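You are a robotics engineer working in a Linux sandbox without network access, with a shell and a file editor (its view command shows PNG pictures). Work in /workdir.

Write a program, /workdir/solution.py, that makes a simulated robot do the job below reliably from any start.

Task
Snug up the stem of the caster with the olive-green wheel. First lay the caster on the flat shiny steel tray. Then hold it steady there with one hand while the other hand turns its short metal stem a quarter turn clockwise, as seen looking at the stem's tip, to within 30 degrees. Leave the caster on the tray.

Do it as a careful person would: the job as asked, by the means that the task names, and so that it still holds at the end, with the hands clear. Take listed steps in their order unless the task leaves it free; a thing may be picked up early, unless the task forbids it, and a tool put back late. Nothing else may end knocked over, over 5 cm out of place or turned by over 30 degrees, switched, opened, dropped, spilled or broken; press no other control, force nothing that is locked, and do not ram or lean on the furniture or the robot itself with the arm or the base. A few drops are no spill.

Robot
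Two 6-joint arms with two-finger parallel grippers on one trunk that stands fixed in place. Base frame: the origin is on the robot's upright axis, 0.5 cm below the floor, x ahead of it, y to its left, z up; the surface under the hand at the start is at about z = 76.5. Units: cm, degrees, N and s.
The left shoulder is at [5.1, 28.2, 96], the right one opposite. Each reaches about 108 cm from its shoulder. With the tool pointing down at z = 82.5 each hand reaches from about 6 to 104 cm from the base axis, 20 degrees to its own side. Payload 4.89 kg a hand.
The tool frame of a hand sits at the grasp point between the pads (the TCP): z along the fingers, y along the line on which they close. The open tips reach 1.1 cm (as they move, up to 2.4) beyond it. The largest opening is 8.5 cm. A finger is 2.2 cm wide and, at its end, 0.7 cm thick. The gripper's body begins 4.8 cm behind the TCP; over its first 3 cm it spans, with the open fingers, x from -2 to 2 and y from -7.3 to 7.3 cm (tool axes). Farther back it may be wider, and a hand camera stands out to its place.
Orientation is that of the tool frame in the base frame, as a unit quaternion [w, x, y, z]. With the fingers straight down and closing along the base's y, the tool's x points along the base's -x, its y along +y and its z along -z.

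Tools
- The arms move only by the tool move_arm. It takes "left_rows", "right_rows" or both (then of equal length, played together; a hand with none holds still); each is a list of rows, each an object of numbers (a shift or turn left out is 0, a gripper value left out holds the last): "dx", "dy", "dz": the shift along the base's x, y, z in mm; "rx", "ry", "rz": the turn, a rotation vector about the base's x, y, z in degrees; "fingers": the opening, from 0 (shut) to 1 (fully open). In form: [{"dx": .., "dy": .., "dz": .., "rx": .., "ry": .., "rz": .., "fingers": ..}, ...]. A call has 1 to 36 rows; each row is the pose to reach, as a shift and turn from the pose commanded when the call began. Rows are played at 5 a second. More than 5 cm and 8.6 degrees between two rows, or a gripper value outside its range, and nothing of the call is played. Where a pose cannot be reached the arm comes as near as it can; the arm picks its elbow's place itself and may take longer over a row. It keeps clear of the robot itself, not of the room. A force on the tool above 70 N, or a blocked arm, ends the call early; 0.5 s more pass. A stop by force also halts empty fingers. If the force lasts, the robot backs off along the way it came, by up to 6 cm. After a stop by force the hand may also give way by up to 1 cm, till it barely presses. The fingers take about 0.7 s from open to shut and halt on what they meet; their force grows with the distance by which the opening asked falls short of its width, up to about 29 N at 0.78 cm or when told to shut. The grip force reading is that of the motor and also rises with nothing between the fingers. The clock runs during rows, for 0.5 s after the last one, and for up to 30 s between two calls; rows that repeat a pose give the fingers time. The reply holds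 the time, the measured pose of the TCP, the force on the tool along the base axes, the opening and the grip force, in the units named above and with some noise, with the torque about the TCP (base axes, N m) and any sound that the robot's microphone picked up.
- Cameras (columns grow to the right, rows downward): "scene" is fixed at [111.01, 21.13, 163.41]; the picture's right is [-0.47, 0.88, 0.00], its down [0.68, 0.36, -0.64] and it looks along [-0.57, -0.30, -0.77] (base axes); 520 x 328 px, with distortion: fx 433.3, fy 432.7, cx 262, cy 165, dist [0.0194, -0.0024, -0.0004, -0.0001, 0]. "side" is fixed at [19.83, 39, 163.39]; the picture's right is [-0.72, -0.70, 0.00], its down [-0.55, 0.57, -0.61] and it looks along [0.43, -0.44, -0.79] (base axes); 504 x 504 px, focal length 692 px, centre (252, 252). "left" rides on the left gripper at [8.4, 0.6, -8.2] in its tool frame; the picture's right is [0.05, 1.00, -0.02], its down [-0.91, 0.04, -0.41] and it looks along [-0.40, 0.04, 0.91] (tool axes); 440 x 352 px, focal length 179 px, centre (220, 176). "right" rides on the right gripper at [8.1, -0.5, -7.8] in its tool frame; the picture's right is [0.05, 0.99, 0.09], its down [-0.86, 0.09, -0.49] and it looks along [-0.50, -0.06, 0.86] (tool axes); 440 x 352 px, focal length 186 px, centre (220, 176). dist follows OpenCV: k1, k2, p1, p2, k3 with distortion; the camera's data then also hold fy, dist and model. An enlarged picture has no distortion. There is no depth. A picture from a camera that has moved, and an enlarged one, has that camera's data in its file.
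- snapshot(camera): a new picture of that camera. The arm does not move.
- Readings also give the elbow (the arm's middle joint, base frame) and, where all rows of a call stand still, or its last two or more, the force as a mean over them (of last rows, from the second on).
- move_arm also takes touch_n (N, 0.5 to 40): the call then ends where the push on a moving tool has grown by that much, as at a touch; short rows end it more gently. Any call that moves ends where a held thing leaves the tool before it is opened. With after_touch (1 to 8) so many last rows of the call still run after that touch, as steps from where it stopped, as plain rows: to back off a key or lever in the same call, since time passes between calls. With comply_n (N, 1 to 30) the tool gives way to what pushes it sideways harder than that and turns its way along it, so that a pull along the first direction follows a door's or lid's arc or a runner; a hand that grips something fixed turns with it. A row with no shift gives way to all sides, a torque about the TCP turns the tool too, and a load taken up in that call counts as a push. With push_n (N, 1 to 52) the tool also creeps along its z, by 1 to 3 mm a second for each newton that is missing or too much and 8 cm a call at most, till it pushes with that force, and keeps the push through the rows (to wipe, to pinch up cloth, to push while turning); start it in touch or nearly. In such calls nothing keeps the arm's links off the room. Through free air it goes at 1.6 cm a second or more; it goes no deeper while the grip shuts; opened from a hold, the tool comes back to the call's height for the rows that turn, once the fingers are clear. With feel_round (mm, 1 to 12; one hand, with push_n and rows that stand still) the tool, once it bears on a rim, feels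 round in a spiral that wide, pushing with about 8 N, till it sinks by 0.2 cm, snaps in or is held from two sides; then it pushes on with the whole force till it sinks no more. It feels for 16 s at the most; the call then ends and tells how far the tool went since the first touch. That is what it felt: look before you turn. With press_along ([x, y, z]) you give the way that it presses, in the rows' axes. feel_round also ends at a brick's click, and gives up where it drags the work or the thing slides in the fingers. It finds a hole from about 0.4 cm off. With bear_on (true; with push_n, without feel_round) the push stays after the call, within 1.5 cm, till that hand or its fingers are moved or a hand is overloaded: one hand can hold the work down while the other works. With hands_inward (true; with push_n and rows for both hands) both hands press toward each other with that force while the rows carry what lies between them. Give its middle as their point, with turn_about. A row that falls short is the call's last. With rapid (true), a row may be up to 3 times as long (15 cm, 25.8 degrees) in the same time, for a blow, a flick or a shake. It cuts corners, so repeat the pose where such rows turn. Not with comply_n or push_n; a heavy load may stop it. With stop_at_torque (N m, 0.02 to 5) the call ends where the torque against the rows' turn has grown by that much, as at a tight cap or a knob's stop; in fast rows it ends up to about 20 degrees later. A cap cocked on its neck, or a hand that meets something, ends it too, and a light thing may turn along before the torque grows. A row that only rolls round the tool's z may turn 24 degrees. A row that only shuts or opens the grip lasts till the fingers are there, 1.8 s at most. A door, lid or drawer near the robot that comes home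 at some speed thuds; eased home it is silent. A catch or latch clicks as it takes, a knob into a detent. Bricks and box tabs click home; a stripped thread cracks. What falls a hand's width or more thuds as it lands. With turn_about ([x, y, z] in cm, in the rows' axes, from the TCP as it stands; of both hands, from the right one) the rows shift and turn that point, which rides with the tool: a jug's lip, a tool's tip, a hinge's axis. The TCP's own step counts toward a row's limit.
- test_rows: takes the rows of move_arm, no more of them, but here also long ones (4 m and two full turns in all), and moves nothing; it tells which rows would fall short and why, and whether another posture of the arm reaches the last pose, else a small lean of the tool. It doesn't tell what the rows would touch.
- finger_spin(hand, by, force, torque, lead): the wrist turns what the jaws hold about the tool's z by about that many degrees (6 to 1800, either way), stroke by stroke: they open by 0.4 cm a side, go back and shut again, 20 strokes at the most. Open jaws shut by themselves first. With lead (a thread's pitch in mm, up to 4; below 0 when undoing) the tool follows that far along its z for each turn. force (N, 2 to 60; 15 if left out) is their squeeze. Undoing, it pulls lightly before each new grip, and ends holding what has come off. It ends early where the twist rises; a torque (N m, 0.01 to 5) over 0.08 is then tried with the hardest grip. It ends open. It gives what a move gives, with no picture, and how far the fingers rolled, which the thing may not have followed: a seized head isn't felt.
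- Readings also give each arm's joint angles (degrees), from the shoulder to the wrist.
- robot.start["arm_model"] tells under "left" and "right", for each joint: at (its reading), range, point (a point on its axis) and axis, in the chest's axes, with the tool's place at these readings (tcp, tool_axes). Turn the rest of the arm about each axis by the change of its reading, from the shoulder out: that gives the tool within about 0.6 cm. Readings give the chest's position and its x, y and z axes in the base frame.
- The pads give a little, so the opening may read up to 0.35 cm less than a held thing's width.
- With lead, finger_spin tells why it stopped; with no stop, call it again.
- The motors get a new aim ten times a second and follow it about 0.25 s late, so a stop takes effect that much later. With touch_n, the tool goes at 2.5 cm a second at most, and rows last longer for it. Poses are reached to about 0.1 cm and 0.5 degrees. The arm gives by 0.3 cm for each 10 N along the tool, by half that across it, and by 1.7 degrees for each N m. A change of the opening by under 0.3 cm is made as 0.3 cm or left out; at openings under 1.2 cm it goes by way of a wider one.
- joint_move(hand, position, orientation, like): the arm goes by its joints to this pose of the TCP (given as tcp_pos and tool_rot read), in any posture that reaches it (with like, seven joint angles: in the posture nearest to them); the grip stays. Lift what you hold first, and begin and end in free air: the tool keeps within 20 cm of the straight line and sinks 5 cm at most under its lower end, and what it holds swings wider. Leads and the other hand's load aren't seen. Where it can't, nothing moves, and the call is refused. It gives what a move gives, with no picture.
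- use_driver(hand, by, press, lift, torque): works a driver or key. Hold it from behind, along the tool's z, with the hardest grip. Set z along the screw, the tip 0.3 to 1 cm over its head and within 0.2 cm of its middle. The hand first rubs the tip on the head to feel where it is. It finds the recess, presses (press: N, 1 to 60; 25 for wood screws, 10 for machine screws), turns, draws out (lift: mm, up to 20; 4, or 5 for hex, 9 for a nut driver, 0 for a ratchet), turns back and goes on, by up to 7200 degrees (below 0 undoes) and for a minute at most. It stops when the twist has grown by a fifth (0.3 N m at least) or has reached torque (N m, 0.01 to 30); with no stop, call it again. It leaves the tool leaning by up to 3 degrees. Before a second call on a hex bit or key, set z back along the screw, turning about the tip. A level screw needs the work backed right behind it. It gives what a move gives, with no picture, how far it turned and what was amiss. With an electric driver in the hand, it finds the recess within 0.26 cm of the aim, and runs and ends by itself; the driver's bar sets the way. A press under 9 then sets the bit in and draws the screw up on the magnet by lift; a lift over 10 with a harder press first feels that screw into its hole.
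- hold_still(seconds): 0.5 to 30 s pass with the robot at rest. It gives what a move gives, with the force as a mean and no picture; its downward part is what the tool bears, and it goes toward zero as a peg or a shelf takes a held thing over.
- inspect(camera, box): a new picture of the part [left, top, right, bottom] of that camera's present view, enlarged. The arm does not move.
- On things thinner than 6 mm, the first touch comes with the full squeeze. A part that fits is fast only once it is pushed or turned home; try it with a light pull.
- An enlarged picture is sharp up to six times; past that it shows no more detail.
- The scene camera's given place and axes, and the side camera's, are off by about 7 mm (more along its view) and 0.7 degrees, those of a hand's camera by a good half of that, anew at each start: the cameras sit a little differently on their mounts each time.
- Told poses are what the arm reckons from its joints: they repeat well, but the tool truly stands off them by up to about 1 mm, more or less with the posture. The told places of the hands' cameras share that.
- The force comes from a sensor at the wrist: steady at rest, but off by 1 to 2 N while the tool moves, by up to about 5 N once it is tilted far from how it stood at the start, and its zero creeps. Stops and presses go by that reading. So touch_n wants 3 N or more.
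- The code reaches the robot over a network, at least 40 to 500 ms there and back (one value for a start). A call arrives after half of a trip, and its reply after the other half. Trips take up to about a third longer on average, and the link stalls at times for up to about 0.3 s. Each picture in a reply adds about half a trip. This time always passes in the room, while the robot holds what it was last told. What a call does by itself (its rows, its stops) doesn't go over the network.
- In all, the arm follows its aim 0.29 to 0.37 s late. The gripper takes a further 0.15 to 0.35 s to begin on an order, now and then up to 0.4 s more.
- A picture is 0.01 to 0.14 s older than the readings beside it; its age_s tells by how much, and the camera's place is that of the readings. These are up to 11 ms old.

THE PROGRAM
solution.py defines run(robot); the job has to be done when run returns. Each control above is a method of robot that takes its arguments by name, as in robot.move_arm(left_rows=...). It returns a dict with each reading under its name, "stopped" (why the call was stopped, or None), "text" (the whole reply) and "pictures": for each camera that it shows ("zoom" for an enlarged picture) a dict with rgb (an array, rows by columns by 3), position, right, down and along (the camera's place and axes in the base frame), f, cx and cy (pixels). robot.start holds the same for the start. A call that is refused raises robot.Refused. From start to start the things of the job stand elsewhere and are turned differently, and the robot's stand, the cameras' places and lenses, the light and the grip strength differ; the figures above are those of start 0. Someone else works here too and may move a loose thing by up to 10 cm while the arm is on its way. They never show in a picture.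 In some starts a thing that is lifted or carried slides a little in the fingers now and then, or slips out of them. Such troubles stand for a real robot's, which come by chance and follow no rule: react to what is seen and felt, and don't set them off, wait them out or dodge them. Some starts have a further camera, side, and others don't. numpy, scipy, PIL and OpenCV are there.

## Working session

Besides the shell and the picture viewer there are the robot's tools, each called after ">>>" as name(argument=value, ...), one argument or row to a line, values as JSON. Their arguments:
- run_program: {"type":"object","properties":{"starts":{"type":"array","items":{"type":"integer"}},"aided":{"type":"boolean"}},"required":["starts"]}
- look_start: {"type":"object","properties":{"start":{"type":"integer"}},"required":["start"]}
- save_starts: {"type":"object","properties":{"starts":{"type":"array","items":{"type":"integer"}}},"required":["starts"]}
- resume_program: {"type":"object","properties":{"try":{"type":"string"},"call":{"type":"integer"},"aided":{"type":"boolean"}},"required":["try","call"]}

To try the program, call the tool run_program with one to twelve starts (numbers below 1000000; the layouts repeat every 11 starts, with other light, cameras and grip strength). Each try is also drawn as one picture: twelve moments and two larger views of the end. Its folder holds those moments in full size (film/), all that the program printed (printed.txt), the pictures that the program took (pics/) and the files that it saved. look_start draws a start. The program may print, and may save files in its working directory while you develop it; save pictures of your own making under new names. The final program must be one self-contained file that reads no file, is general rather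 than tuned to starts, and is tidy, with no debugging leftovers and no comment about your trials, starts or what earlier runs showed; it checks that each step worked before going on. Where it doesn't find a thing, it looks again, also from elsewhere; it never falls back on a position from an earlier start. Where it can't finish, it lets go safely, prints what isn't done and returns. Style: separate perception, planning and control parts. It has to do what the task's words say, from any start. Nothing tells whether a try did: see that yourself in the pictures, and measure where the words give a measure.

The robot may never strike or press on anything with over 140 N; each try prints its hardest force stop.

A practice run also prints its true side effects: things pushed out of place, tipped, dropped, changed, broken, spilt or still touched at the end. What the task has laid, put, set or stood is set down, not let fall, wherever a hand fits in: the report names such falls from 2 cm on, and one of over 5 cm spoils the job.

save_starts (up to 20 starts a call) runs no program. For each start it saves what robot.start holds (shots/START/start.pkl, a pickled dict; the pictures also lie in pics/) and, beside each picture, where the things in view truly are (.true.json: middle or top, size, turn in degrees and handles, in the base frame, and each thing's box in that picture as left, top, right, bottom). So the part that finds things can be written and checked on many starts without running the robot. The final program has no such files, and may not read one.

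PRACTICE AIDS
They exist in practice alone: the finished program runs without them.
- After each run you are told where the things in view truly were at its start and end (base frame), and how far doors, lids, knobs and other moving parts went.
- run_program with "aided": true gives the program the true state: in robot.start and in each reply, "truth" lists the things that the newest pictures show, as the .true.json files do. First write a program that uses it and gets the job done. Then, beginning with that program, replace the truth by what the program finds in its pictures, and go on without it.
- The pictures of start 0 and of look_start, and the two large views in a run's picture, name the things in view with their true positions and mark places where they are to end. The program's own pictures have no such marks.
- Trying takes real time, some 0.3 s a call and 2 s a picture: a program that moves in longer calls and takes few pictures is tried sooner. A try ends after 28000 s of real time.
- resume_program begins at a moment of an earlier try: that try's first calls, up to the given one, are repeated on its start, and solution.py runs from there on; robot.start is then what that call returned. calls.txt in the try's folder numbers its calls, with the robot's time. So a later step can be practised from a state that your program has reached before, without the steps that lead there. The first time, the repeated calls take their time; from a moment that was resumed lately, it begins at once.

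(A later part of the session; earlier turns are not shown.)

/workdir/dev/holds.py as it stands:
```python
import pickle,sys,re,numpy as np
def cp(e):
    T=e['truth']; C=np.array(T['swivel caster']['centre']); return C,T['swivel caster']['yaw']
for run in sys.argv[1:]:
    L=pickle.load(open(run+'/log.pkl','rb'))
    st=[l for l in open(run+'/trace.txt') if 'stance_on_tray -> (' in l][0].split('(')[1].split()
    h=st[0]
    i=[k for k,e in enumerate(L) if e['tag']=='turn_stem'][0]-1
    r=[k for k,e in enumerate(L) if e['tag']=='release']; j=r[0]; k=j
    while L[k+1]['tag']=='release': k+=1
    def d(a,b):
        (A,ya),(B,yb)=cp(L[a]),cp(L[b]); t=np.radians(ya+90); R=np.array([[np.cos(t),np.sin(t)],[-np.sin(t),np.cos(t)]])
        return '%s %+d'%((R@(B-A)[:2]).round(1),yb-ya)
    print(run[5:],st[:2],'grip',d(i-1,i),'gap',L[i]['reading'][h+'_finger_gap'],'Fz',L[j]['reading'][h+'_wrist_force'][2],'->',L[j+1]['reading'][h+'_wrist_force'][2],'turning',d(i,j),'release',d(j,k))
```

>>> run_program(
  starts=[22,33,34,35,36,37,38,39,40,41,42,43],
  aided=true,
)

```text
start 22: the program ran to its end; ended at 373 s after 154 calls; force stops 0; side effects: none; picture: runs/013_start22/film.png
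truly, at the start (base frame, cm): swivel caster middle [52.6, 5.4, 79.9], turned 1.0 degrees; steel tray inside top [76.9, -11.7, 77.1], turned 122.0 degrees; caster stem middle [51.8, 11.8, 79.9], turned to 0.0 degrees (shut 0.0, open 360.0); sale box middle [78.5, 47.4, 82.9], turned -103.0 degrees; caster wheel middle [55.1, 1.8, 79.9], turned to -0.0 degrees (shut 0.0, open 360.0); agitator cap bag middle [50.4, -31.0, 77.5], turned -85.0 degrees; microfibre cloth middle [48.2, 48.2, 77.2], its own corners [[38.1, 59.2, 77.2], [37.1, 38.8, 77.2], [57.6, 37.6, 77.2], [58.7, 58.0, 77.3]], 100% lying open; steel tray middle [76.9, -11.7, 77.5], turned 122.0 degrees; agitator cap bag middle [55.4, -41.0, 77.4], turned -94.0 degrees; fifty cent push bar middle [74.5, -33.3, 78.8], slid to -0.0 (shut 0.0, open 5.8); fifty cent coin slide middle [78.3, -33.7, 80.1], turned -96.0 degrees
truly, at the end (base frame, cm): swivel caster middle [77.2, -12.8, 80.1], turned 98.0 degrees; steel tray inside top [76.9, -11.7, 77.1], turned 122.0 degrees; caster stem middle [70.9, -14.5, 80.1], turned to -91.8 degrees (shut 0.0, open 360.0); microfibre cloth middle [48.2, 48.2, 77.2], its own corners [[38.1, 59.2, 77.2], [37.1, 38.8, 77.2], [57.6, 37.6, 77.2], [58.7, 58.0, 77.3]], 100% lying open; agitator cap bag middle [50.3, -50.4, 77.8], turned -105.0 degrees; agitator cap bag middle [55.4, -41.0, 77.4], turned -94.0 degrees; agitator cap bag middle [50.4, -31.0, 77.5], turned -85.0 degrees; clutch spring bag middle [67.8, -57.3, 77.9], turned -94.0 degrees; seventy-five cent push bar middle [73.7, -43.9, 78.8], slid to -0.0 (shut 0.0, open 5.8)
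truly, parts that move: caster stem turns from 0 (shut) to 360 (open) degrees: 0 at the start, -91.8 to 0 on the way, -91.8 at the end; caster wheel turns from 0 (shut) to 360 (open) degrees: -0 at the start, -0 to 19.9 on the way, 19.6 at the end; fifty cent push bar slides from 0 (shut) to 58 (open) mm: -0 at the start, -0 to -0 on the way, -0 at the end; seventy-five cent push bar slides from 0 (shut) to 58 (open) mm: -0 at the start, -0 to -0 on the way, -0 at the end; pump pulley turns from 0 (shut) to 360 (open) degrees: 0 at the start, 0 to 0 on the way, 0 at the end
Done: the caster lies on the tray, its stem turned 90 degrees clockwise.

start 33: the program ran to its end; ended at 391 s after 156 calls; force stops 0; side effects: none; picture: runs/013_start33/film.png
truly, at the start (base frame, cm): swivel caster middle [52.6, 5.4, 79.9], turned 1.0 degrees; steel tray inside top [76.9, -11.7, 77.0], turned 122.0 degrees; caster stem middle [51.8, 11.8, 79.9], turned to 0.0 degrees (shut 0.0, open 360.0); fifty cent push bar middle [74.5, -33.3, 78.8], slid to -0.0 (shut 0.0, open 5.8); fifty cent coin slide middle [78.3, -33.7, 80.0], turned -96.0 degrees; agitator cap bag middle [50.4, -31.0, 77.4], turned -85.0 degrees; caster wheel middle [55.1, 1.8, 79.9], turned to -0.0 degrees (shut 0.0, open 360.0); steel tray middle [76.9, -11.7, 77.4], turned 122.0 degrees; microfibre cloth middle [48.2, 48.2, 77.1], its own corners [[38.1, 59.2, 77.1], [37.0, 38.8, 77.1], [57.6, 37.6, 77.1], [58.7, 58.0, 77.2]], 100% lying open; agitator cap bag middle [55.4, -41.0, 77.3], turned -94.0 degrees; seventy-five cent push bar middle [73.8, -43.9, 78.8], slid to -0.0 (shut 0.0, open 5.8); seventy-five cent coin slide middle [77.6, -44.1, 80.0], turned -93.0 degrees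; sale box middle [78.4, 47.5, 82.9], turned -103.0 degrees; agitator cap bag middle [50.3, -50.3, 77.7], turned -105.0 degrees
truly, at the end (base frame, cm): swivel caster middle [77.3, -12.8, 80.1], turned 98.0 degrees; caster stem middle [71.0, -14.5, 80.1], turned to -91.9 degrees (shut 0.0, open 360.0); microfibre cloth middle [48.2, 48.2, 77.1], its own corners [[38.1, 59.2, 77.1], [37.0, 38.8, 77.1], [57.6, 37.6, 77.1], [58.7, 58.0, 77.2]], 100% lying open; agitator cap bag middle [50.3, -50.3, 77.7], turned -105.0 degrees; agitator cap bag middle [55.4, -41.0, 77.3], turned -94.0 degrees; agitator cap bag middle [50.4, -31.0, 77.4], turned -85.0 degrees; clutch spring bag middle [67.8, -57.3, 77.8], turned -94.0 degrees; seventy-five cent push bar middle [73.8, -43.9, 78.8], slid to -0.0 (shut 0.0, open 5.8)
truly, parts that move: caster stem turns from 0 (shut) to 360 (open) degrees: 0 at the start, -91.9 to 0.1 on the way, -91.9 at the end; fifty cent push bar slides from 0 (shut) to 58 (open) mm: -0 at the start, -0 to -0 on the way, -0 at the end; caster wheel turns from 0 (shut) to 360 (open) degrees: -0 at the start, -4.3 to 1.7 on the way, -0.6 at the end; seventy-five cent push bar slides from 0 (shut) to 58 (open) mm: -0 at the start, -0 to -0 on the way, -0 at the end
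Done: the caster lies on the tray, its stem turned 91 degrees clockwise.

start 34: the program ran to its end; ended at 338 s after 148 calls; force stops 0; side effects: none; picture: runs/013_start34/film.png
truly, at the start (base frame, cm): swivel caster middle [45.0, 9.2, 79.6], turned -8.0 degrees; steel tray inside top [65.7, 16.7, 76.8], turned -20.0 degrees; caster stem middle [45.2, 15.7, 79.6], turned to 0.0 degrees (shut 0.0, open 360.0); sale box middle [66.2, 54.7, 82.6], turned -85.0 degrees; caster wheel middle [46.9, 5.3, 79.6], turned to -0.0 degrees (shut 0.0, open 360.0); agitator cap bag middle [49.8, -24.6, 77.2], turned -115.0 degrees; fifty cent push bar middle [69.5, -24.6, 78.5], slid to -0.0 (shut 0.0, open 5.8); fifty cent coin slide middle [73.3, -24.9, 79.8], turned -95.0 degrees; microfibre cloth middle [34.1, 51.2, 76.9], its own corners [[22.6, 60.8, 76.9], [24.3, 40.4, 76.9], [44.8, 41.9, 76.9], [43.2, 62.3, 77.0]], 100% lying open; agitator cap bag middle [53.1, -36.3, 77.2], turned -87.0 degrees; steel tray middle [65.7, 16.7, 77.2], turned -20.0 degrees; seventy-five cent push bar middle [71.6, -36.7, 78.5], slid to -0.0 (shut 0.0, open 5.8); seventy-five cent coin slide middle [75.5, -36.4, 79.8], turned -86.0 degrees; measuring jug middle [89.4, 65.5, 83.9], turned 103.0 degrees; agitator cap bag middle [47.8, -44.5, 77.5], turned -82.0 degrees
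truly, at the end (base frame, cm): swivel caster middle [67.4, 15.8, 79.8], turned 148.0 degrees; steel tray inside top [65.7, 16.7, 76.8], turned -20.0 degrees; caster stem middle [64.7, 9.9, 79.8], turned to -90.1 degrees (shut 0.0, open 360.0); agitator cap bag middle [47.8, -44.5, 77.5], turned -82.0 degrees; agitator cap bag middle [53.1, -36.3, 77.2], turned -87.0 degrees; microfibre cloth middle [34.1, 51.2, 76.9], its own corners [[22.6, 60.8, 76.9], [24.3, 40.4, 76.9], [44.8, 41.9, 76.9], [43.2, 62.3, 77.0]], 100% lying open; agitator cap bag middle [49.8, -24.6, 77.2], turned -115.0 degrees; sale box middle [66.2, 54.7, 82.6], turned -85.0 degrees; clutch spring bag middle [67.5, -50.8, 77.6], turned -87.0 degrees; seventy-five cent push bar middle [71.6, -36.7, 78.5], slid to -0.0 (shut 0.0, open 5.8)
truly, parts that move: caster stem turns from 0 (shut) to 360 (open) degrees: 0 at the start, -90.1 to 0 on the way, -90.1 at the end; caster wheel turns from 0 (shut) to 360 (open) degrees: -0 at the start, -0 to 17.7 on the way, 17.6 at the end; fifty cent push bar slides from 0 (shut) to 58 (open) mm: -0 at the start, -0 to -0 on the way, -0 at the end; seventy-five cent push bar slides from 0 (shut) to 58 (open) mm: -0 at the start, -0 to -0 on the way, -0 at the end; pump pulley turns from 0 (shut) to 360 (open) degrees: 0 at the start, 0 to 0 on the way, 0 at the end
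Done: the caster lies on the tray, its stem turned 92 degrees clockwise.

start 35: the program ran to its end; ended at 330 s after 150 calls; force stops 0; side effects: none; picture: runs/013_start35/film.png
truly, at the start (base frame, cm): swivel caster middle [44.2, 4.7, 79.8], turned 14.0 degrees; steel tray inside top [68.0, -4.3, 77.0], turned -64.0 degrees; caster stem middle [41.9, 10.7, 79.8], turned to 0.0 degrees (shut 0.0, open 360.0); agitator cap bag middle [47.3, -29.1, 77.3], turned -123.0 degrees; sale box middle [63.4, 52.4, 82.8], turned -86.0 degrees; fifty cent push bar middle [68.4, -28.8, 78.7], slid to -0.0 (shut 0.0, open 5.8); caster wheel middle [47.4, 1.8, 79.8], turned to -0.0 degrees (shut 0.0, open 360.0); fifty cent coin slide middle [72.3, -28.9, 80.0], turned -91.0 degrees; steel tray middle [68.0, -4.3, 77.3], turned -64.0 degrees; agitator cap bag middle [51.9, -40.1, 77.3], turned -86.0 degrees; seventy-five cent push bar middle [70.5, -40.1, 78.7], slid to -0.0 (shut 0.0, open 5.8); seventy-five cent coin slide middle [74.3, -39.8, 80.0], turned -85.0 degrees; agitator cap bag middle [51.5, -47.7, 77.7], turned -99.0 degrees; microfibre cloth middle [31.3, 47.0, 77.1], its own corners [[19.7, 56.4, 77.1], [21.7, 36.0, 77.1], [42.2, 38.0, 77.1], [40.2, 58.3, 77.2]], 100% lying open
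truly, at the end (base frame, cm): swivel caster middle [68.1, -5.5, 80.0], turned 92.0 degrees; steel tray inside top [68.0, -4.3, 77.0], turned -64.0 degrees; caster stem middle [61.6, -6.5, 80.0], turned to -89.7 degrees (shut 0.0, open 360.0); agitator cap bag middle [51.9, -40.1, 77.3], turned -86.0 degrees; agitator cap bag middle [51.5, -47.7, 77.7], turned -99.0 degrees; agitator cap bag middle [47.3, -29.1, 77.3], turned -123.0 degrees; microfibre cloth middle [31.3, 47.0, 77.1], its own corners [[19.7, 56.4, 77.1], [21.7, 36.0, 77.1], [42.2, 38.0, 77.1], [40.2, 58.3, 77.2]], 100% lying open; sale box middle [63.4, 52.4, 82.8], turned -86.0 degrees; clutch spring bag middle [66.6, -54.3, 77.8], turned -86.0 degrees; seventy-five cent push bar middle [70.5, -40.1, 78.7], slid to -0.0 (shut 0.0, open 5.8); fifty cent push bar middle [68.4, -28.8, 78.7], slid to -0.0 (shut 0.0, open 5.8); seventy-five cent coin slide middle [74.3, -39.8, 80.0], turned -85.0 degrees
truly, parts that move: caster stem turns from 0 (shut) to 360 (open) degrees: 0 at the start, -89.7 to 0 on the way, -89.7 at the end; fifty cent push bar slides from 0 (shut) to 58 (open) mm: -0 at the start, -0 to -0 on the way, -0 at the end; caster wheel turns from 0 (shut) to 360 (open) degrees: -0 at the start, -0 to 11.3 on the way, 10.7 at the end; seventy-five cent push bar slides from 0 (shut) to 58 (open) mm: -0 at the start, -0 to -0 on the way, -0 at the end
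Done: the caster lies on the tray, its stem turned 93 degrees clockwise.

start 36: the program ran to its end; ended at 542 s after 212 calls; force stops 0; side effects: none; picture: runs/013_start36/film.png
truly, at the start (base frame, cm): swivel caster middle [50.4, 2.3, 79.3], turned -19.0 degrees; steel tray inside top [77.1, -8.1, 76.5], turned 124.0 degrees; caster stem middle [51.9, 8.6, 79.3], turned to 0.0 degrees (shut 0.0, open 360.0); fifty cent push bar middle [72.9, -31.2, 78.2], slid to -0.0 (shut 0.0, open 5.8); fifty cent coin slide middle [76.5, -30.1, 79.5], turned -74.0 degrees; seventy-five cent push bar middle [74.5, -42.6, 78.2], slid to -0.0 (shut 0.0, open 5.8); seventy-five cent coin slide middle [78.4, -42.5, 79.5], turned -89.0 degrees; agitator cap bag middle [56.0, -41.2, 76.8], turned -90.0 degrees; agitator cap bag middle [51.6, -33.4, 76.8], turned -82.0 degrees; agitator cap bag middle [56.5, -47.7, 77.2], turned -90.0 degrees; pump pulley middle [96.5, -44.7, 88.7], turned to 0.0 degrees (shut 0.0, open 360.0); caster wheel middle [51.5, -1.9, 79.3], turned to -0.0 degrees (shut 0.0, open 360.0); clutch spring bag middle [69.7, -56.5, 77.3], turned -90.0 degrees; drive block bag middle [76.5, -55.9, 77.5], turned -90.0 degrees; steel tray middle [77.1, -8.1, 76.8], turned 124.0 degrees; microfibre cloth middle [41.6, 47.1, 76.6], its own corners [[30.7, 57.3, 76.6], [31.3, 36.8, 76.6], [51.9, 37.4, 76.6], [51.3, 57.8, 76.7]], 100% lying open
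truly, at the end (base frame, cm): swivel caster middle [75.3, -10.7, 79.5], turned 99.0 degrees; steel tray inside top [77.1, -8.1, 76.5], turned 124.0 degrees; caster stem middle [69.0, -12.5, 79.5], turned to -85.1 degrees (shut 0.0, open 360.0); microfibre cloth middle [41.6, 47.1, 76.6], its own corners [[30.7, 57.3, 76.6], [31.3, 36.8, 76.6], [51.9, 37.4, 76.6], [51.3, 57.8, 76.7]], 100% lying open; agitator cap bag middle [51.6, -33.4, 76.8], turned -82.0 degrees; agitator cap bag middle [56.0, -41.2, 76.8], turned -90.0 degrees; agitator cap bag middle [56.5, -47.7, 77.2], turned -90.0 degrees; sale box middle [74.1, 47.7, 82.3], turned -88.0 degrees
truly, parts that move: caster stem turns from 0 (shut) to 360 (open) degrees: 0 at the start, -85.1 to 8.6 on the way, -85.1 at the end; fifty cent push bar slides from 0 (shut) to 58 (open) mm: -0 at the start, -0 to -0 on the way, -0 at the end; seventy-five cent push bar slides from 0 (shut) to 58 (open) mm: -0 at the start, -0 to -0 on the way, -0 at the end; pump pulley turns from 0 (shut) to 360 (open) degrees: 0 at the start, 0 to 0 on the way, 0 at the end; caster wheel turns from 0 (shut) to 360 (open) degrees: -0 at the start, -6.4 to 6.1 on the way, 5.8 at the end
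Done: the caster lies on the tray, its stem turned 87 degrees clockwise.

start 37: the program ran to its end; ended at 380 s after 147 calls; force stops 0; side effects: none; picture: runs/013_start37/film.png
truly, at the start (base frame, cm): swivel caster middle [47.4, 2.2, 79.7], turned -13.0 degrees; steel tray inside top [87.3, -20.2, 76.9], turned 49.0 degrees; caster stem middle [48.1, 8.7, 79.7], turned to 0.0 degrees (shut 0.0, open 360.0); fifty cent coin slide middle [70.3, -35.7, 79.8], turned -101.0 degrees; fifty cent push bar middle [66.5, -34.9, 78.6], slid to -0.0 (shut 0.0, open 5.8); seventy-five cent push bar middle [65.8, -47.3, 78.6], slid to -0.0 (shut 0.0, open 5.8); seventy-five cent coin slide middle [69.6, -47.6, 79.8], turned -96.0 degrees; pump pulley middle [86.7, -53.4, 89.1], turned to 0.0 degrees (shut 0.0, open 360.0); agitator cap bag middle [47.6, -43.6, 77.2], turned -97.0 degrees; agitator cap bag middle [47.3, -50.2, 77.6], turned -97.0 degrees; drive block bag middle [66.1, -60.8, 77.9], turned -97.0 degrees; clutch spring bag middle [59.3, -60.4, 77.7], turned -97.0 degrees; sale box middle [76.0, 44.5, 82.7], turned -94.0 degrees; drain pump middle [85.3, -54.7, 82.2], turned -97.0 degrees; agitator cap bag middle [41.8, -32.1, 77.2], turned -59.0 degrees; microfibre cloth middle [44.3, 45.8, 77.0], its own corners [[34.7, 57.3, 77.0], [32.8, 36.9, 77.0], [53.3, 34.9, 77.0], [55.3, 55.2, 77.0]], 100% lying open
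truly, at the end (base frame, cm): swivel caster middle [84.4, -19.0, 79.9], turned 25.0 degrees; steel tray inside top [87.3, -20.2, 76.9], turned 49.0 degrees; caster stem middle [81.0, -13.5, 79.9], turned to -90.9 degrees (shut 0.0, open 360.0); agitator cap bag middle [47.6, -43.6, 77.2], turned -97.0 degrees; microfibre cloth middle [44.3, 45.8, 77.0], its own corners [[34.7, 57.3, 77.0], [32.8, 36.9, 77.0], [53.3, 34.9, 77.0], [55.3, 55.2, 77.0]], 100% lying open; agitator cap bag middle [47.3, -50.2, 77.6], turned -97.0 degrees; agitator cap bag middle [41.8, -32.1, 77.2], turned -59.0 degrees; seventy-five cent push bar middle [65.8, -47.3, 78.6], slid to -0.0 (shut 0.0, open 5.8); fifty cent push bar middle [66.5, -34.9, 78.6], slid to -0.0 (shut 0.0, open 5.8); clutch spring bag middle [59.3, -60.4, 77.7], turned -97.0 degrees; seventy-five cent coin slide middle [69.6, -47.6, 79.8], turned -96.0 degrees; fifty cent coin slide middle [70.3, -35.7, 79.8], turned -101.0 degrees; sale box middle [76.0, 44.5, 82.7], turned -94.0 degrees
truly, parts that move: caster stem turns from 0 (shut) to 360 (open) degrees: 0 at the start, -90.9 to 0.2 on the way, -90.9 at the end; fifty cent push bar slides from 0 (shut) to 58 (open) mm: -0 at the start, -0 to -0 on the way, -0 at the end; seventy-five cent push bar slides from 0 (shut) to 58 (open) mm: -0 at the start, -0 to -0 on the way, -0 at the end; pump pulley turns from 0 (shut) to 360 (open) degrees: 0 at the start, 0 to 0 on the way, 0 at the end; caster wheel turns from 0 (shut) to 360 (open) degrees: -0 at the start, -2.9 to 0.4 on the way, -2.9 at the end
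Done: the caster lies on the tray, its stem turned 92 degrees clockwise.

start 38: the program ran to its end; ended at 304 s after 142 calls; force stops 0; side effects: none; picture: runs/013_start38/film.png
truly, at the start (base frame, cm): swivel caster middle [47.0, 9.2, 79.7], turned -11.0 degrees; steel tray inside top [73.3, 1.9, 76.9], turned 52.0 degrees; caster stem middle [47.5, 15.7, 79.7], turned to 0.0 degrees (shut 0.0, open 360.0); fifty cent push bar middle [71.4, -23.8, 78.6], slid to -0.0 (shut 0.0, open 5.8); fifty cent coin slide middle [75.1, -23.0, 79.8], turned -78.0 degrees; agitator cap bag middle [50.6, -24.5, 77.2], turned -91.0 degrees; caster wheel middle [48.7, 5.2, 79.7], turned to -0.0 degrees (shut 0.0, open 360.0); steel tray middle [73.3, 1.9, 77.2], turned 52.0 degrees; sale box middle [65.7, 53.9, 82.7], turned -97.0 degrees; agitator cap bag middle [55.7, -35.7, 77.2], turned -85.0 degrees; seventy-five cent push bar middle [74.3, -35.6, 78.6], slid to -0.0 (shut 0.0, open 5.8); seventy-five cent coin slide middle [78.1, -35.2, 79.8], turned -84.0 degrees; agitator cap bag middle [55.9, -42.6, 77.6], turned -76.0 degrees; microfibre cloth middle [34.3, 51.3, 77.0], its own corners [[22.7, 60.5, 77.0], [24.9, 40.2, 77.0], [45.3, 42.3, 77.0], [43.2, 62.6, 77.0]], 100% lying open
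truly, at the end (base frame, cm): swivel caster middle [72.0, 0.6, 79.9], turned 40.0 degrees; steel tray inside top [73.3, 1.9, 76.9], turned 52.0 degrees; caster stem middle [67.3, 5.1, 79.9], turned to -89.8 degrees (shut 0.0, open 360.0); agitator cap bag middle [55.9, -42.6, 77.6], turned -76.0 degrees; agitator cap bag middle [55.7, -35.7, 77.2], turned -85.0 degrees; microfibre cloth middle [34.3, 51.3, 77.0], its own corners [[22.7, 60.5, 77.0], [24.9, 40.2, 77.0], [45.3, 42.3, 77.0], [43.2, 62.6, 77.0]], 100% lying open; sale box middle [65.7, 53.9, 82.7], turned -97.0 degrees; agitator cap bag middle [50.6, -24.5, 77.2], turned -91.0 degrees; clutch spring bag middle [70.5, -49.8, 77.7], turned -85.0 degrees
truly, parts that move: caster stem turns from 0 (shut) to 360 (open) degrees: 0 at the start, -89.8 to 0.2 on the way, -89.8 at the end; fifty cent push bar slides from 0 (shut) to 58 (open) mm: -0 at the start, -0 to -0 on the way, -0 at the end; caster wheel turns from 0 (shut) to 360 (open) degrees: -0 at the start, -10.5 to -0 on the way, -10.5 at the end; seventy-five cent push bar slides from 0 (shut) to 58 (open) mm: -0 at the start, -0 to -0 on the way, -0 at the end; pump pulley turns from 0 (shut) to 360 (open) degrees: 0 at the start, 0 to 0 on the way, 0 at the end
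Done: the caster lies on the tray, its stem turned 92 degrees clockwise.

start 39: the program ran to its end; ended at 372 s after 146 calls; force stops 0; side effects: none; picture: runs/013_start39/film.png
truly, at the start (base frame, cm): swivel caster middle [47.4, -3.2, 78.4], turned -14.0 degrees; steel tray inside top [81.3, -16.6, 75.6], turned 73.0 degrees; caster stem middle [48.2, 3.2, 78.4], turned to 0.0 degrees (shut 0.0, open 360.0); caster wheel middle [48.9, -7.3, 78.4], turned to -0.0 degrees (shut 0.0, open 360.0); agitator cap bag middle [47.0, -37.3, 75.9], turned -100.0 degrees; fifty cent push bar middle [71.4, -41.4, 77.3], slid to -0.0 (shut 0.0, open 5.8); sale box middle [72.2, 39.0, 81.4], turned -96.0 degrees; fifty cent coin slide middle [75.2, -41.7, 78.6], turned -95.0 degrees; steel tray middle [81.3, -16.6, 76.0], turned 73.0 degrees; agitator cap bag middle [48.2, -50.2, 76.0], turned -88.0 degrees; seventy-five cent push bar middle [67.2, -52.2, 77.3], slid to -0.0 (shut 0.0, open 5.8); seventy-five cent coin slide middle [71.1, -52.4, 78.6], turned -93.0 degrees; microfibre cloth middle [41.5, 39.8, 75.7], its own corners [[31.4, 50.8, 75.7], [30.4, 30.4, 75.7], [50.9, 29.3, 75.7], [52.0, 49.7, 75.8]], 100% lying open; agitator cap bag middle [48.8, -55.9, 76.3], turned -94.0 degrees
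truly, at the end (base frame, cm): swivel caster middle [80.6, -17.1, 78.6], turned 45.0 degrees; steel tray inside top [81.3, -16.6, 75.6], turned 73.0 degrees; caster stem middle [75.5, -13.1, 78.6], turned to -91.2 degrees (shut 0.0, open 360.0); microfibre cloth middle [41.5, 39.8, 75.7], its own corners [[31.4, 50.8, 75.7], [30.4, 30.4, 75.7], [50.9, 29.3, 75.7], [52.0, 49.7, 75.8]], 100% lying open; agitator cap bag middle [47.0, -37.3, 75.9], turned -100.0 degrees; agitator cap bag middle [48.2, -50.2, 76.0], turned -88.0 degrees; agitator cap bag middle [48.8, -55.9, 76.3], turned -94.0 degrees; sale box middle [72.2, 39.0, 81.4], turned -96.0 degrees; seventy-five cent push bar middle [67.2, -52.2, 77.3], slid to -0.0 (shut 0.0, open 5.8); fifty cent push bar middle [71.4, -41.4, 77.3], slid to -0.0 (shut 0.0, open 5.8); seventy-five cent coin slide middle [71.1, -52.4, 78.6], turned -93.0 degrees
truly, parts that move: caster stem turns from 0 (shut) to 360 (open) degrees: 0 at the start, -91.2 to 0 on the way, -91.2 at the end; caster wheel turns from 0 (shut) to 360 (open) degrees: -0 at the start, -4.8 to -0 on the way, -4.8 at the end; fifty cent push bar slides from 0 (shut) to 58 (open) mm: -0 at the start, -0 to -0 on the way, -0 at the end; seventy-five cent push bar slides from 0 (shut) to 58 (open) mm: -0 at the start, -0 to -0 on the way, -0 at the end
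Done: the caster lies on the tray, its stem turned 93 degrees clockwise.

start 40: the program ran to its end; ended at 393 s after 168 calls; force stops 0; side effects: none; picture: runs/013_start40/film.png
truly, at the start (base frame, cm): swivel caster middle [46.1, 1.7, 78.9], turned 15.0 degrees; steel tray inside top [80.9, -9.8, 76.1], turned 95.0 degrees; caster stem middle [43.7, 7.7, 78.9], turned to 0.0 degrees (shut 0.0, open 360.0); fifty cent coin slide middle [72.1, -34.2, 79.0], turned -93.0 degrees; fifty cent push bar middle [68.3, -34.0, 77.8], slid to -0.0 (shut 0.0, open 5.8); seventy-five cent coin slide middle [71.9, -44.6, 79.0], turned -90.0 degrees; seventy-five cent push bar middle [68.1, -44.6, 77.8], slid to -0.0 (shut 0.0, open 5.8); pump pulley middle [91.3, -42.1, 88.3], turned to 0.0 degrees (shut 0.0, open 360.0); caster wheel middle [49.4, -1.1, 78.9], turned to -0.0 degrees (shut 0.0, open 360.0); agitator cap bag middle [49.6, -42.6, 76.4], turned -92.0 degrees; agitator cap bag middle [49.9, -49.2, 76.8], turned -92.0 degrees; drain pump middle [90.6, -43.8, 81.4], turned -73.0 degrees; drive block bag middle [69.6, -58.0, 77.1], turned -92.0 degrees; agitator cap bag middle [44.2, -32.7, 76.4], turned -104.0 degrees; clutch spring bag middle [62.7, -58.3, 76.9], turned -92.0 degrees; sale box middle [69.3, 45.6, 81.9], turned -87.0 degrees
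truly, at the end (base frame, cm): swivel caster middle [78.2, -12.3, 79.1], turned 89.0 degrees; steel tray inside top [80.9, -9.8, 76.1], turned 95.0 degrees; caster stem middle [71.7, -13.0, 79.1], turned to -91.7 degrees (shut 0.0, open 360.0); agitator cap bag middle [49.6, -42.6, 76.4], turned -92.0 degrees; microfibre cloth middle [38.1, 46.2, 76.2], its own corners [[27.5, 56.7, 76.2], [27.5, 36.2, 76.2], [48.0, 36.0, 76.2], [48.2, 56.5, 76.2]], 100% lying open; agitator cap bag middle [44.2, -32.7, 76.4], turned -104.0 degrees; agitator cap bag middle [49.9, -49.2, 76.8], turned -92.0 degrees; sale box middle [69.3, 45.6, 81.9], turned -87.0 degrees; seventy-five cent push bar middle [68.1, -44.6, 77.8], slid to -0.0 (shut 0.0, open 5.8); clutch spring bag middle [62.7, -58.3, 76.9], turned -92.0 degrees; fifty cent push bar middle [68.3, -34.0, 77.8], slid to -0.0 (shut 0.0, open 5.8); seventy-five cent coin slide middle [71.9, -44.6, 79.0], turned -90.0 degrees; fifty cent coin slide middle [72.1, -34.2, 79.0], turned -93.0 degrees
truly, parts that move: caster stem turns from 0 (shut) to 360 (open) degrees: 0 at the start, -91.7 to 0 on the way, -91.7 at the end; fifty cent push bar slides from 0 (shut) to 58 (open) mm: -0 at the start, -0 to -0 on the way, -0 at the end; seventy-five cent push bar slides from 0 (shut) to 58 (open) mm: -0 at the start, -0 to -0 on the way, -0 at the end; pump pulley turns from 0 (shut) to 360 (open) degrees: 0 at the start, 0 to 0 on the way, 0 at the end; caster wheel turns from 0 (shut) to 360 (open) degrees: -0 at the start, -0 to 35.9 on the way, 35.8 at the end
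Done: the caster lies on the tray, its stem turned 93 degrees clockwise.

start 41: the program ran to its end; ended at 477 s after 216 calls; force stops 0; side effects: none; picture: runs/013_start41/film.png
truly, at the start (base frame, cm): swivel caster middle [50.1, 7.0, 79.9], turned 16.0 degrees; steel tray inside top [88.1, -0.1, 77.1], turned 6.0 degrees; caster stem middle [47.6, 13.0, 79.9], turned to 0.0 degrees (shut 0.0, open 360.0); caster wheel middle [53.4, 4.3, 79.9], turned to -0.0 degrees (shut 0.0, open 360.0); agitator cap bag middle [55.5, -26.6, 77.4], turned -86.0 degrees; microfibre cloth middle [36.4, 49.5, 77.2], its own corners [[24.6, 58.7, 77.2], [27.0, 38.4, 77.2], [47.5, 40.7, 77.2], [45.1, 61.0, 77.2]], 100% lying open; sale box middle [68.4, 54.2, 82.9], turned -83.0 degrees; fifty cent push bar middle [80.3, -22.5, 78.8], slid to -0.0 (shut 0.0, open 5.8); agitator cap bag middle [58.5, -37.2, 77.4], turned -85.0 degrees; fifty cent coin slide middle [84.1, -22.7, 80.0], turned -94.0 degrees
truly, at the end (base frame, cm): swivel caster middle [89.1, -3.3, 80.1], turned 158.0 degrees; steel tray inside top [88.1, -0.2, 77.1], turned 6.0 degrees; caster stem middle [87.4, -9.6, 80.1], turned to -89.8 degrees (shut 0.0, open 360.0); microfibre cloth middle [36.4, 49.5, 77.2], its own corners [[24.6, 58.7, 77.2], [27.0, 38.4, 77.2], [47.5, 40.7, 77.2], [45.1, 61.0, 77.2]], 100% lying open; agitator cap bag middle [58.5, -37.2, 77.4], turned -85.0 degrees; agitator cap bag middle [59.6, -43.7, 77.8], turned -85.0 degrees; agitator cap bag middle [55.5, -26.6, 77.4], turned -86.0 degrees; sale box middle [68.4, 54.2, 82.9], turned -83.0 degrees
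truly, parts that move: caster stem turns from 0 (shut) to 360 (open) degrees: 0 at the start, -90 to 0.3 on the way, -89.8 at the end; caster wheel turns from 0 (shut) to 360 (open) degrees: -0 at the start, -0.6 to 10.4 on the way, 10.4 at the end; fifty cent push bar slides from 0 (shut) to 58 (open) mm: -0 at the start, -0 to -0 on the way, -0 at the end; seventy-five cent push bar slides from 0 (shut) to 58 (open) mm: -0 at the start, -0 to -0 on the way, -0 at the end; pump pulley turns from 0 (shut) to 360 (open) degrees: 0 at the start, 0 to 0 on the way, 0 at the end
Done: the caster lies on the tray, its stem turned 91 degrees clockwise.

start 42: the program ran to its end; ended at 396 s after 171 calls; force stops 0; side effects: none; picture: runs/013_start42/film.png
truly, at the start (base frame, cm): swivel caster middle [46.8, -1.1, 79.5], turned -3.0 degrees; steel tray inside top [44.4, -18.8, 76.7], turned -69.0 degrees; caster stem middle [46.4, 5.4, 79.5], turned to 0.0 degrees (shut 0.0, open 360.0); fifty cent push bar middle [75.4, -36.1, 78.4], slid to -0.0 (shut 0.0, open 5.8); fifty cent coin slide middle [79.2, -36.0, 79.7], turned -89.0 degrees; seventy-five cent push bar middle [71.6, -47.8, 78.4], slid to -0.0 (shut 0.0, open 5.8); seventy-five cent coin slide middle [75.4, -47.8, 79.7], turned -89.0 degrees; agitator cap bag middle [52.2, -36.7, 77.0], turned -96.0 degrees; agitator cap bag middle [53.1, -46.3, 77.0], turned -90.0 degrees; agitator cap bag middle [53.5, -52.8, 77.4], turned -90.0 degrees; pump pulley middle [93.0, -51.5, 88.9], turned to -0.0 degrees (shut 0.0, open 360.0); clutch spring bag middle [66.6, -61.7, 77.5], turned -90.0 degrees; caster wheel middle [49.0, -4.8, 79.5], turned to -0.0 degrees (shut 0.0, open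 360.0); drive block bag middle [73.4, -61.2, 77.7], turned -90.0 degrees; sale box middle [71.4, 37.4, 82.5], turned -90.0 degrees; steel tray middle [44.4, -18.8, 77.0], turned -69.0 degrees
truly, at the end (base frame, cm): swivel caster middle [43.8, -16.8, 79.7], turned -80.0 degrees; steel tray inside top [44.4, -18.8, 76.7], turned -69.0 degrees; caster stem middle [50.1, -15.0, 79.7], turned to -90.4 degrees (shut 0.0, open 360.0); microfibre cloth middle [39.4, 42.2, 76.8], its own corners [[28.6, 52.4, 76.8], [29.0, 32.0, 76.8], [49.6, 32.3, 76.8], [49.2, 52.7, 76.9]], 100% lying open; agitator cap bag middle [52.2, -36.7, 77.0], turned -96.0 degrees; agitator cap bag middle [53.1, -46.3, 77.0], turned -90.0 degrees; agitator cap bag middle [53.5, -52.8, 77.4], turned -90.0 degrees; caster wheel middle [40.8, -19.8, 79.7], turned to 0.7 degrees (shut 0.0, open 360.0); sale box middle [71.4, 37.4, 82.5], turned -90.0 degrees; steel tray middle [44.4, -18.8, 77.0], turned -69.0 degrees; seventy-five cent push bar middle [71.6, -47.8, 78.4], slid to -0.0 (shut 0.0, open 5.8)
truly, parts that move: caster stem turns from 0 (shut) to 360 (open) degrees: 0 at the start, -90.4 to 0.1 on the way, -90.4 at the end; fifty cent push bar slides from 0 (shut) to 58 (open) mm: -0 at the start, -0 to -0 on the way, -0 at the end; seventy-five cent push bar slides from 0 (shut) to 58 (open) mm: -0 at the start, -0 to -0 on the way, -0 at the end; pump pulley turns from 0 (shut) to 360 (open) degrees: -0 at the start, -0 to -0 on the way, -0 at the end; caster wheel turns from 0 (shut) to 360 (open) degrees: -0 at the start, -1 to 0.8 on the way, 0.7 at the end
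Done: the caster lies on the tray, its stem turned 92 degrees clockwise.

start 43: the program ran to its end; ended at 360 s after 154 calls; force stops 0; side effects: none; picture: runs/013_start43/film.png
truly, at the start (base frame, cm): swivel caster middle [45.7, 4.8, 78.7], turned 14.0 degrees; steel tray inside top [72.6, -3.2, 75.8], turned -47.0 degrees; caster stem middle [43.4, 10.9, 78.7], turned to 0.0 degrees (shut 0.0, open 360.0); sale box middle [65.9, 46.3, 81.7], turned -85.0 degrees; fifty cent push bar middle [70.7, -27.0, 77.6], slid to -0.0 (shut 0.0, open 5.8); fifty cent coin slide middle [74.5, -26.8, 78.8], turned -86.0 degrees; steel tray middle [72.6, -3.2, 76.2], turned -47.0 degrees; caster wheel middle [49.0, 1.9, 78.7], turned to -0.0 degrees (shut 0.0, open 360.0); microfibre cloth middle [36.3, 48.8, 75.9], its own corners [[25.1, 58.6, 75.9], [26.3, 38.1, 75.9], [46.9, 39.3, 75.9], [45.7, 59.7, 76.0]], 100% lying open; agitator cap bag middle [45.3, -29.3, 76.2], turned -58.0 degrees; seventy-five cent push bar middle [72.1, -39.8, 77.6], slid to -0.0 (shut 0.0, open 5.8); agitator cap bag middle [53.6, -39.1, 76.1], turned -88.0 degrees; seventy-five cent coin slide middle [76.0, -39.6, 78.8], turned -87.0 degrees
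truly, at the end (base frame, cm): swivel caster middle [73.1, -4.3, 78.9], turned 109.0 degrees; steel tray inside top [72.6, -3.2, 75.8], turned -47.0 degrees; caster stem middle [67.2, -7.2, 78.9], turned to -88.0 degrees (shut 0.0, open 360.0); agitator cap bag middle [53.6, -39.1, 76.1], turned -88.0 degrees; microfibre cloth middle [36.3, 48.8, 75.9], its own corners [[25.1, 58.6, 75.9], [26.3, 38.1, 75.9], [46.9, 39.3, 75.9], [45.7, 59.7, 76.0]], 100% lying open; agitator cap bag middle [54.3, -45.6, 76.5], turned -88.0 degrees; agitator cap bag middle [45.3, -29.3, 76.2], turned -58.0 degrees; sale box middle [65.9, 46.3, 81.7], turned -85.0 degrees; clutch spring bag middle [67.7, -53.9, 76.6], turned -88.0 degrees; seventy-five cent push bar middle [72.1, -39.8, 77.6], slid to -0.0 (shut 0.0, open 5.8)
truly, parts that move: caster stem turns from 0 (shut) to 360 (open) degrees: 0 at the start, -88 to 0 on the way, -88 at the end; fifty cent push bar slides from 0 (shut) to 58 (open) mm: -0 at the start, -0 to -0 on the way, -0 at the end; caster wheel turns from 0 (shut) to 360 (open) degrees: -0 at the start, -0 to 13.8 on the way, 11.3 at the end; seventy-five cent push bar slides from 0 (shut) to 58 (open) mm: -0 at the start, -0 to -0 on the way, -0 at the end
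Done: the caster lies on the tray, its stem turned 92 degrees clockwise.
```

```bash
cd /workdir && ls && ls runs | tail -20 && wc -l src/*.py && python3 dev/report.py runs/013_* 2>&1 | head -120
```

```text
dev
pics
runs
shots
solution.py
src
start0
tmp
012_start25
012_start26
012_start27
012_start28
012_start29
012_start30
012_start31
012_start32
013_start22
013_start33
013_start34
013_start35
013_start36
013_start37
013_start38
013_start39
013_start40
013_start41
013_start42
013_start43
  195 src/0_geometry.py
  457 src/1_perception.py
  289 src/2_planning.py
  120 src/3_body.py
  191 src/4_scout.py
  279 src/5_job.py
 1531 total
== runs/013_start22 155
  min support {'cast0.6': 0.74, 'tray0.4': 0.66, 'cast0.58': 0.69, 'cast0.45': 0.64} loads [9.9, 10.1, 9.0, 9.2]
   50 t126 _seat -> (left <80.2 -9.7 79.97 h-172 t0>) [7s]
   109 t249 _stance_on_tray -> (right 10 left 40 (-30 32) 3.98 0.07) 
   stem moved during strokes [0.  0.1 0. ] bolts ['0.00', '0.00', '0.00', '-1.00', '43.00', '-90.00']
   max force (np.float64(9.9), 63, 'carry')
== runs/013_start33 157
  min support {'cast0.6': 0.76, 'tray0.4': 0.69, 'cast0.58': 0.72, 'cast0.45': 0.7} loads [8.7, 8.9, 8.4, 8.8]
   50 t130 _seat -> (left <80.2 -9.7 79.97 h-171 t0>) [7s]
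   111 t262 _stance_on_tray -> (right 10 left 40 (-30 32) 3.92 0.07) 
   stem moved during strokes [0.  0.1 0. ] bolts ['0.00', '2.00', '2.00', '0.00', '43.00', '-87.00']
   max force (np.float64(9.1), 72, 'carry')
== runs/013_start34 149
  min support {'cast0.6': 0.72, 'tray0.4': 0.43, 'cast0.58': 0.72, 'cast0.45': 0.59} loads [9.2, 8.1, 9.1, 8.2]
   50 t122 _seat -> (right <66.9 20.2 79.69 h-121 t0>) [8s]
   105 t229 _stance_on_tray -> (left 10 right 30 (-30 32) 3.71 0.05) 
   stem moved during strokes [0.1 0.  0. ] bolts ['-1.00', '-1.00', '0.00', '1.00', '45.00', '-89.00']
   max force (np.float64(8.6), 73, 'carry')
== runs/013_start35 151
  min support {'cast0.6': 0.78, 'tray0.4': 0.58, 'cast0.58': 0.72, 'cast0.45': 0.57} loads [9.0, 8.6, 8.5, 8.4]
   50 t114 _seat -> (right <71.6 -2.7 80.04 h-178 t0>) [6s]
   54 t126 take -> False 
   59 t134 _seat -> (right <71.6 -2.7 80.04 h-178 t0>) [8s]
   107 t225 _stance_on_tray -> (left 10 right 30 (-30 32) 3.71 0.05) 
   stem moved during strokes [0.1 0.1 0. ] bolts ['0.00', '-2.00', '-3.00', '1.00', '1.00', '44.00', '-89.00']
   max force (np.float64(9.0), 69, 'take')
== runs/013_start36 213
  min support {'cast0.6': 0.77, 'tray0.4': 0.6, 'cast0.58': 0.77, 'cast0.45': 0.67} loads [5.3, 5.2, 9.7, -2.8]
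   50 t131 _seat -> (left <78.1 -7.4 79.42 h-170 t0>) [12s]
   61   measure caster_shape 0.58 (0.47 <51.6 -2.1 79.39 h71 t11>) LOW
   61 t172 take -> False 
   63 t177 FOLLOW left -> False  let_go {'touch_n': 12} stopped in row 8 (left hand): the force on the tool changed by as much as was asked; the c
   69 t186 _seat -> (left <78.1 -7.4 79.42 h-170 t0>) [12s]
   80 t224 FOLLOW left -> False  carry {'touch_n': 5} stopped in row 7 (left hand): the force on the tool changed by as much as was asked; the c
   81 t225 carry -> False 
   93 t247 _seat -> (left <78.0 -7.6 79.27 h-170 t0>) [11s]
   108 t292 FOLLOW left -> False  carry {'touch_n': 5} stopped in row 6 (left hand): the force on the tool changed by as much as was asked; the c
   109 t293 carry -> False 
   118 t310 _seat -> (left <78.0 -7.6 79.26 h-170 t0>) [10s]
   167 t413 _stance_on_tray -> (right 10 left 40 (-30 32) 4.17 0.07) 
   stem moved during strokes [0.  0.1 0. ] bolts ['0.00', '-1.00', '1.00', '0.00', '-10.00', '2.00', '-10.00', '45.00', '86.00']
   max force (np.float64(8.8), 127, 'take')
== runs/013_start37 148
  min support {'cast0.6': 0.72, 'tray0.4': 0.47, 'cast0.58': 0.76, 'cast0.45': 0.68} loads [8.7, 9.5, 9.1, 9.5]
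   50 t136 _seat -> (right <88.2 -21.1 79.79 h114 t0>) [6s]
   77 t207 FOLLOW right -> False  carry {'touch_n': 5} stopped in row 4 (right hand): the force on the tool changed by as much as was asked; the 
   104 t257 _stance_on_tray -> (right 10 left 30 (-30 32) 3.71 0.08) 
   stem moved during strokes [0.1 0.1 0. ] bolts ['-1.00', '-1.00', '-8.00', '1.00', '42.00', '-89.00']
   max force (np.float64(8.9), 62, 'carry')
== runs/013_start38 143
  min support {'cast0.6': 0.7, 'tray0.4': 0.55, 'cast0.58': 0.69, 'cast0.45': 0.61} loads [9.6, 10.0, 9.0, 9.1]
   50 t112 _seat -> (left <76.2 -0.4 79.74 h130 t0>) 
   74 t164 FOLLOW left -> False  carry {'touch_n': 5} stopped in row 4 (left hand): the force on the tool changed by as much as was asked; the c
   99 t201 _stance_on_tray -> (right 10 left 30 (-30 32) 3.71 0.05) 
   stem moved during strokes [0.1 0.  0. ] bolts ['0.00', '-2.00', '-6.00', '1.00', '45.00', '-90.00']
   max force (np.float64(9.1), 64, 'carry')
== runs/013_start39 147
  min support {'cast0.6': 0.78, 'tray0.4': 0.67, 'cast0.58': 0.74, 'cast0.45': 0.64} loads [8.4, 9.1, 8.5, 8.3]
   50 t134 _seat -> (right <84.9 -17.8 78.54 h133 t0>) [8s]
   101 t247 _stance_on_tray -> (right 10 left 30 (-22 24) 3.23 0.11) 
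   stem moved during strokes [0. 0. 0.] bolts ['-1.00', '-1.00', '-3.00', '1.00', '36.00', '-88.00']
   max force (np.float64(9.0), 64, 'carry')
== runs/013_start40 169
  min support {'cast0.6': 0.71, 'tray0.4': 0.65, 'cast0.58': 0.7, 'cast0.45': 0.59} loads [9.1, 9.4, 9.0, 9.3]
   50 t119 _seat -> (left <81.6 -9.7 79.04 h179 t0>) [12s]
   55 t146 take -> False 
   63 t156 _seat -> (left <81.6 -9.7 79.04 h179 t0>) [11s]
   123 t274 _stance_on_tray -> (right 10 left 40 (-30 32) 2.77 0.11) 
   stem moved during strokes [0. 0. 0.] bolts ['-1.00', '-2.00', '2.00', '3.00', '3.00', '42.00', '-89.00']
   max force (np.float64(8.9), 95, 'carry')
== runs/013_start41 217
  min support {'cast0.6': 0.75, 'tray0.4': 0.51, 'cast0.58': 0.73, 'cast0.45': 0.65} loads [-4.7, -4.4, 9.3, -8.1]
   50 t119 _seat -> (right <88.0 0.8 79.94 h-114 t0>) [7s]
   60 t148 take -> False 
   67 t158 _seat -> (right <88.0 0.8 79.94 h-114 t0>) [6s]
   78 t188 FOLLOW right -> False  carry {'touch_n': 5} stopped in row 9 (right hand): the force on the tool changed by as much as was asked; the 
   79 t189 carry -> False 
   91 t210 _seat -> (right <88.0 0.9 79.95 h-114 t0>) [7s]
   103 t240 FOLLOW right -> False  carry {'touch_n': 5} stopped in row 4 (right hand): the force on the tool changed by as much as was asked; the 
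   104 t241 carry -> False 
   113 t256 _seat -> (right <88.0 0.8 79.94 h-114 t0>) [7s]
   140 t313 FOLLOW right -> False  carry {'touch_n': 5} stopped in row 3 (right hand): the force on the tool changed by as much as was asked; the 
   173 t365 _stance_on_tray -> (left 30 right 10 (-34 14) 2.10 0.37) 
   stem moved during strokes [0.2 0.1 0. ] bolts ['0.00', '-1.00', '-1.00', '-2.00', '0.00', '1.00', '3.00', '25.00', '-90.00']
   max force (np.float64(9.9), 124, 'take')
== runs/013_start42 172
  min support {'cast0.6': 0.77, 'tray0.4': 0.55, 'cast0.58': 0.74, 'cast0.45': 0.66} loads [9.0, -5.2, -4.9, 8.6]
   50 t126 _seat -> (right <40.9 -20.1 79.54 h9 t0>) [7s]
   54 t140 take -> False 
   59 t149 _seat -> (right <40.9 -20.1 79.54 h9 t0>) [6s]
   70 t180 FOLLOW right -> False  carry {'touch_n': 5} stopped in row 5 (right hand): the force on the tool changed by as much as was asked; the 
   71 t181 carry -> False 
   83 t202 _seat -> (right <40.9 -20.1 79.57 h9 t0>) [7s]
   128 t291 _stance_on_tray -> (right 20 left 20 (-10 36) 3.55 0.10) 
   stem moved during strokes [0.  0.1 0. ] bolts ['0.00', '0.00', '0.00', '0.00', '1.00', '1.00', '47.00', '-88.00']
   max force (np.float64(9.2), 107, '')
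== runs/013_start43 155
  min support {'cast0.6': 0.76, 'tray0.4': 0.72, 'cast0.58': 0.73, 'cast0.45': 0.59} loads [9.2, 8.9, 9.1, 8.7]
   50 t124 _seat -> (left <75.4 -0.6 78.77 h-161 t0>) [8s]
   111 t251 _stance_on_tray -> (left 10 right 40 (-30 32) 5.76 0.05) 
   stem moved during strokes [0.1 0.1 0. ] bolts ['0.00', '-4.00', '0.00', '0.00', '44.00', '88.00']
   max force (np.float64(9.1), 62, 'take')
```

```bash
cd /workdir && python3 dev/holds.py runs/013_* 2>&1 | head -100
```

```text
013_start22 ['right', '10'] grip [-0.2  0.2] +0 gap 3.52 Fz 5.0 -> -0.9 turning [0. 0.] +0 release [0. 0.] +0
013_start33 ['right', '10'] grip [-0.1  0.2] -1 gap 3.51 Fz 5.6 -> -0.5 turning [0. 0.] +1 release [0. 0.] +0
013_start34 ['left', '10'] grip [-0.2  0.3] +0 gap 3.53 Fz 6.9 -> 0.9 turning [0. 0.] +0 release [0. 0.] +0
013_start35 ['left', '10'] grip [-0.2  0.2] +0 gap 3.48 Fz 5.8 -> 0.2 turning [0. 0.] +0 release [0. 0.] +0
013_start36 ['right', '10'] grip [-0.1  0.1] -1 gap 3.51 Fz 5.9 -> 0.0 turning [-0.1  0. ] +0 release [0. 0.] +0
013_start37 ['right', '10'] grip [-0.   0.1] +0 gap 3.52 Fz 4.4 -> -0.6 turning [-0.1  0. ] +0 release [0. 0.] +0
013_start38 ['right', '10'] grip [-0.2  0.1] +1 gap 3.48 Fz 6.2 -> 0.7 turning [0. 0.] +0 release [0. 0.] +0
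013_start39 ['right', '10'] grip [-0.1  0.1] +2 gap 3.51 Fz 5.4 -> -0.5 turning [0. 0.] +0 release [0. 0.] +0
013_start40 ['right', '10'] grip [-0.1  0.2] +0 gap 3.46 Fz 5.4 -> 0.0 turning [0. 0.] +0 release [0. 0.] +0
013_start41 ['left', '30'] grip [-0.1  0.2] +0 gap 3.43 Fz 3.4 -> -1.4 turning [-0.   0.1] +2 release [0. 0.] +0
013_start42 ['right', '20'] grip [-0.2  0.2] +0 gap 3.54 Fz 7.6 -> -0.6 turning [ 0.1 -0. ] +1 release [-0.1  0. ] +0
013_start43 ['left', '10'] grip [-0.1  0.3] -1 gap 3.47 Fz 6.8 -> 0.3 turning [0. 0.] +0 release [0. 0.] +0
```

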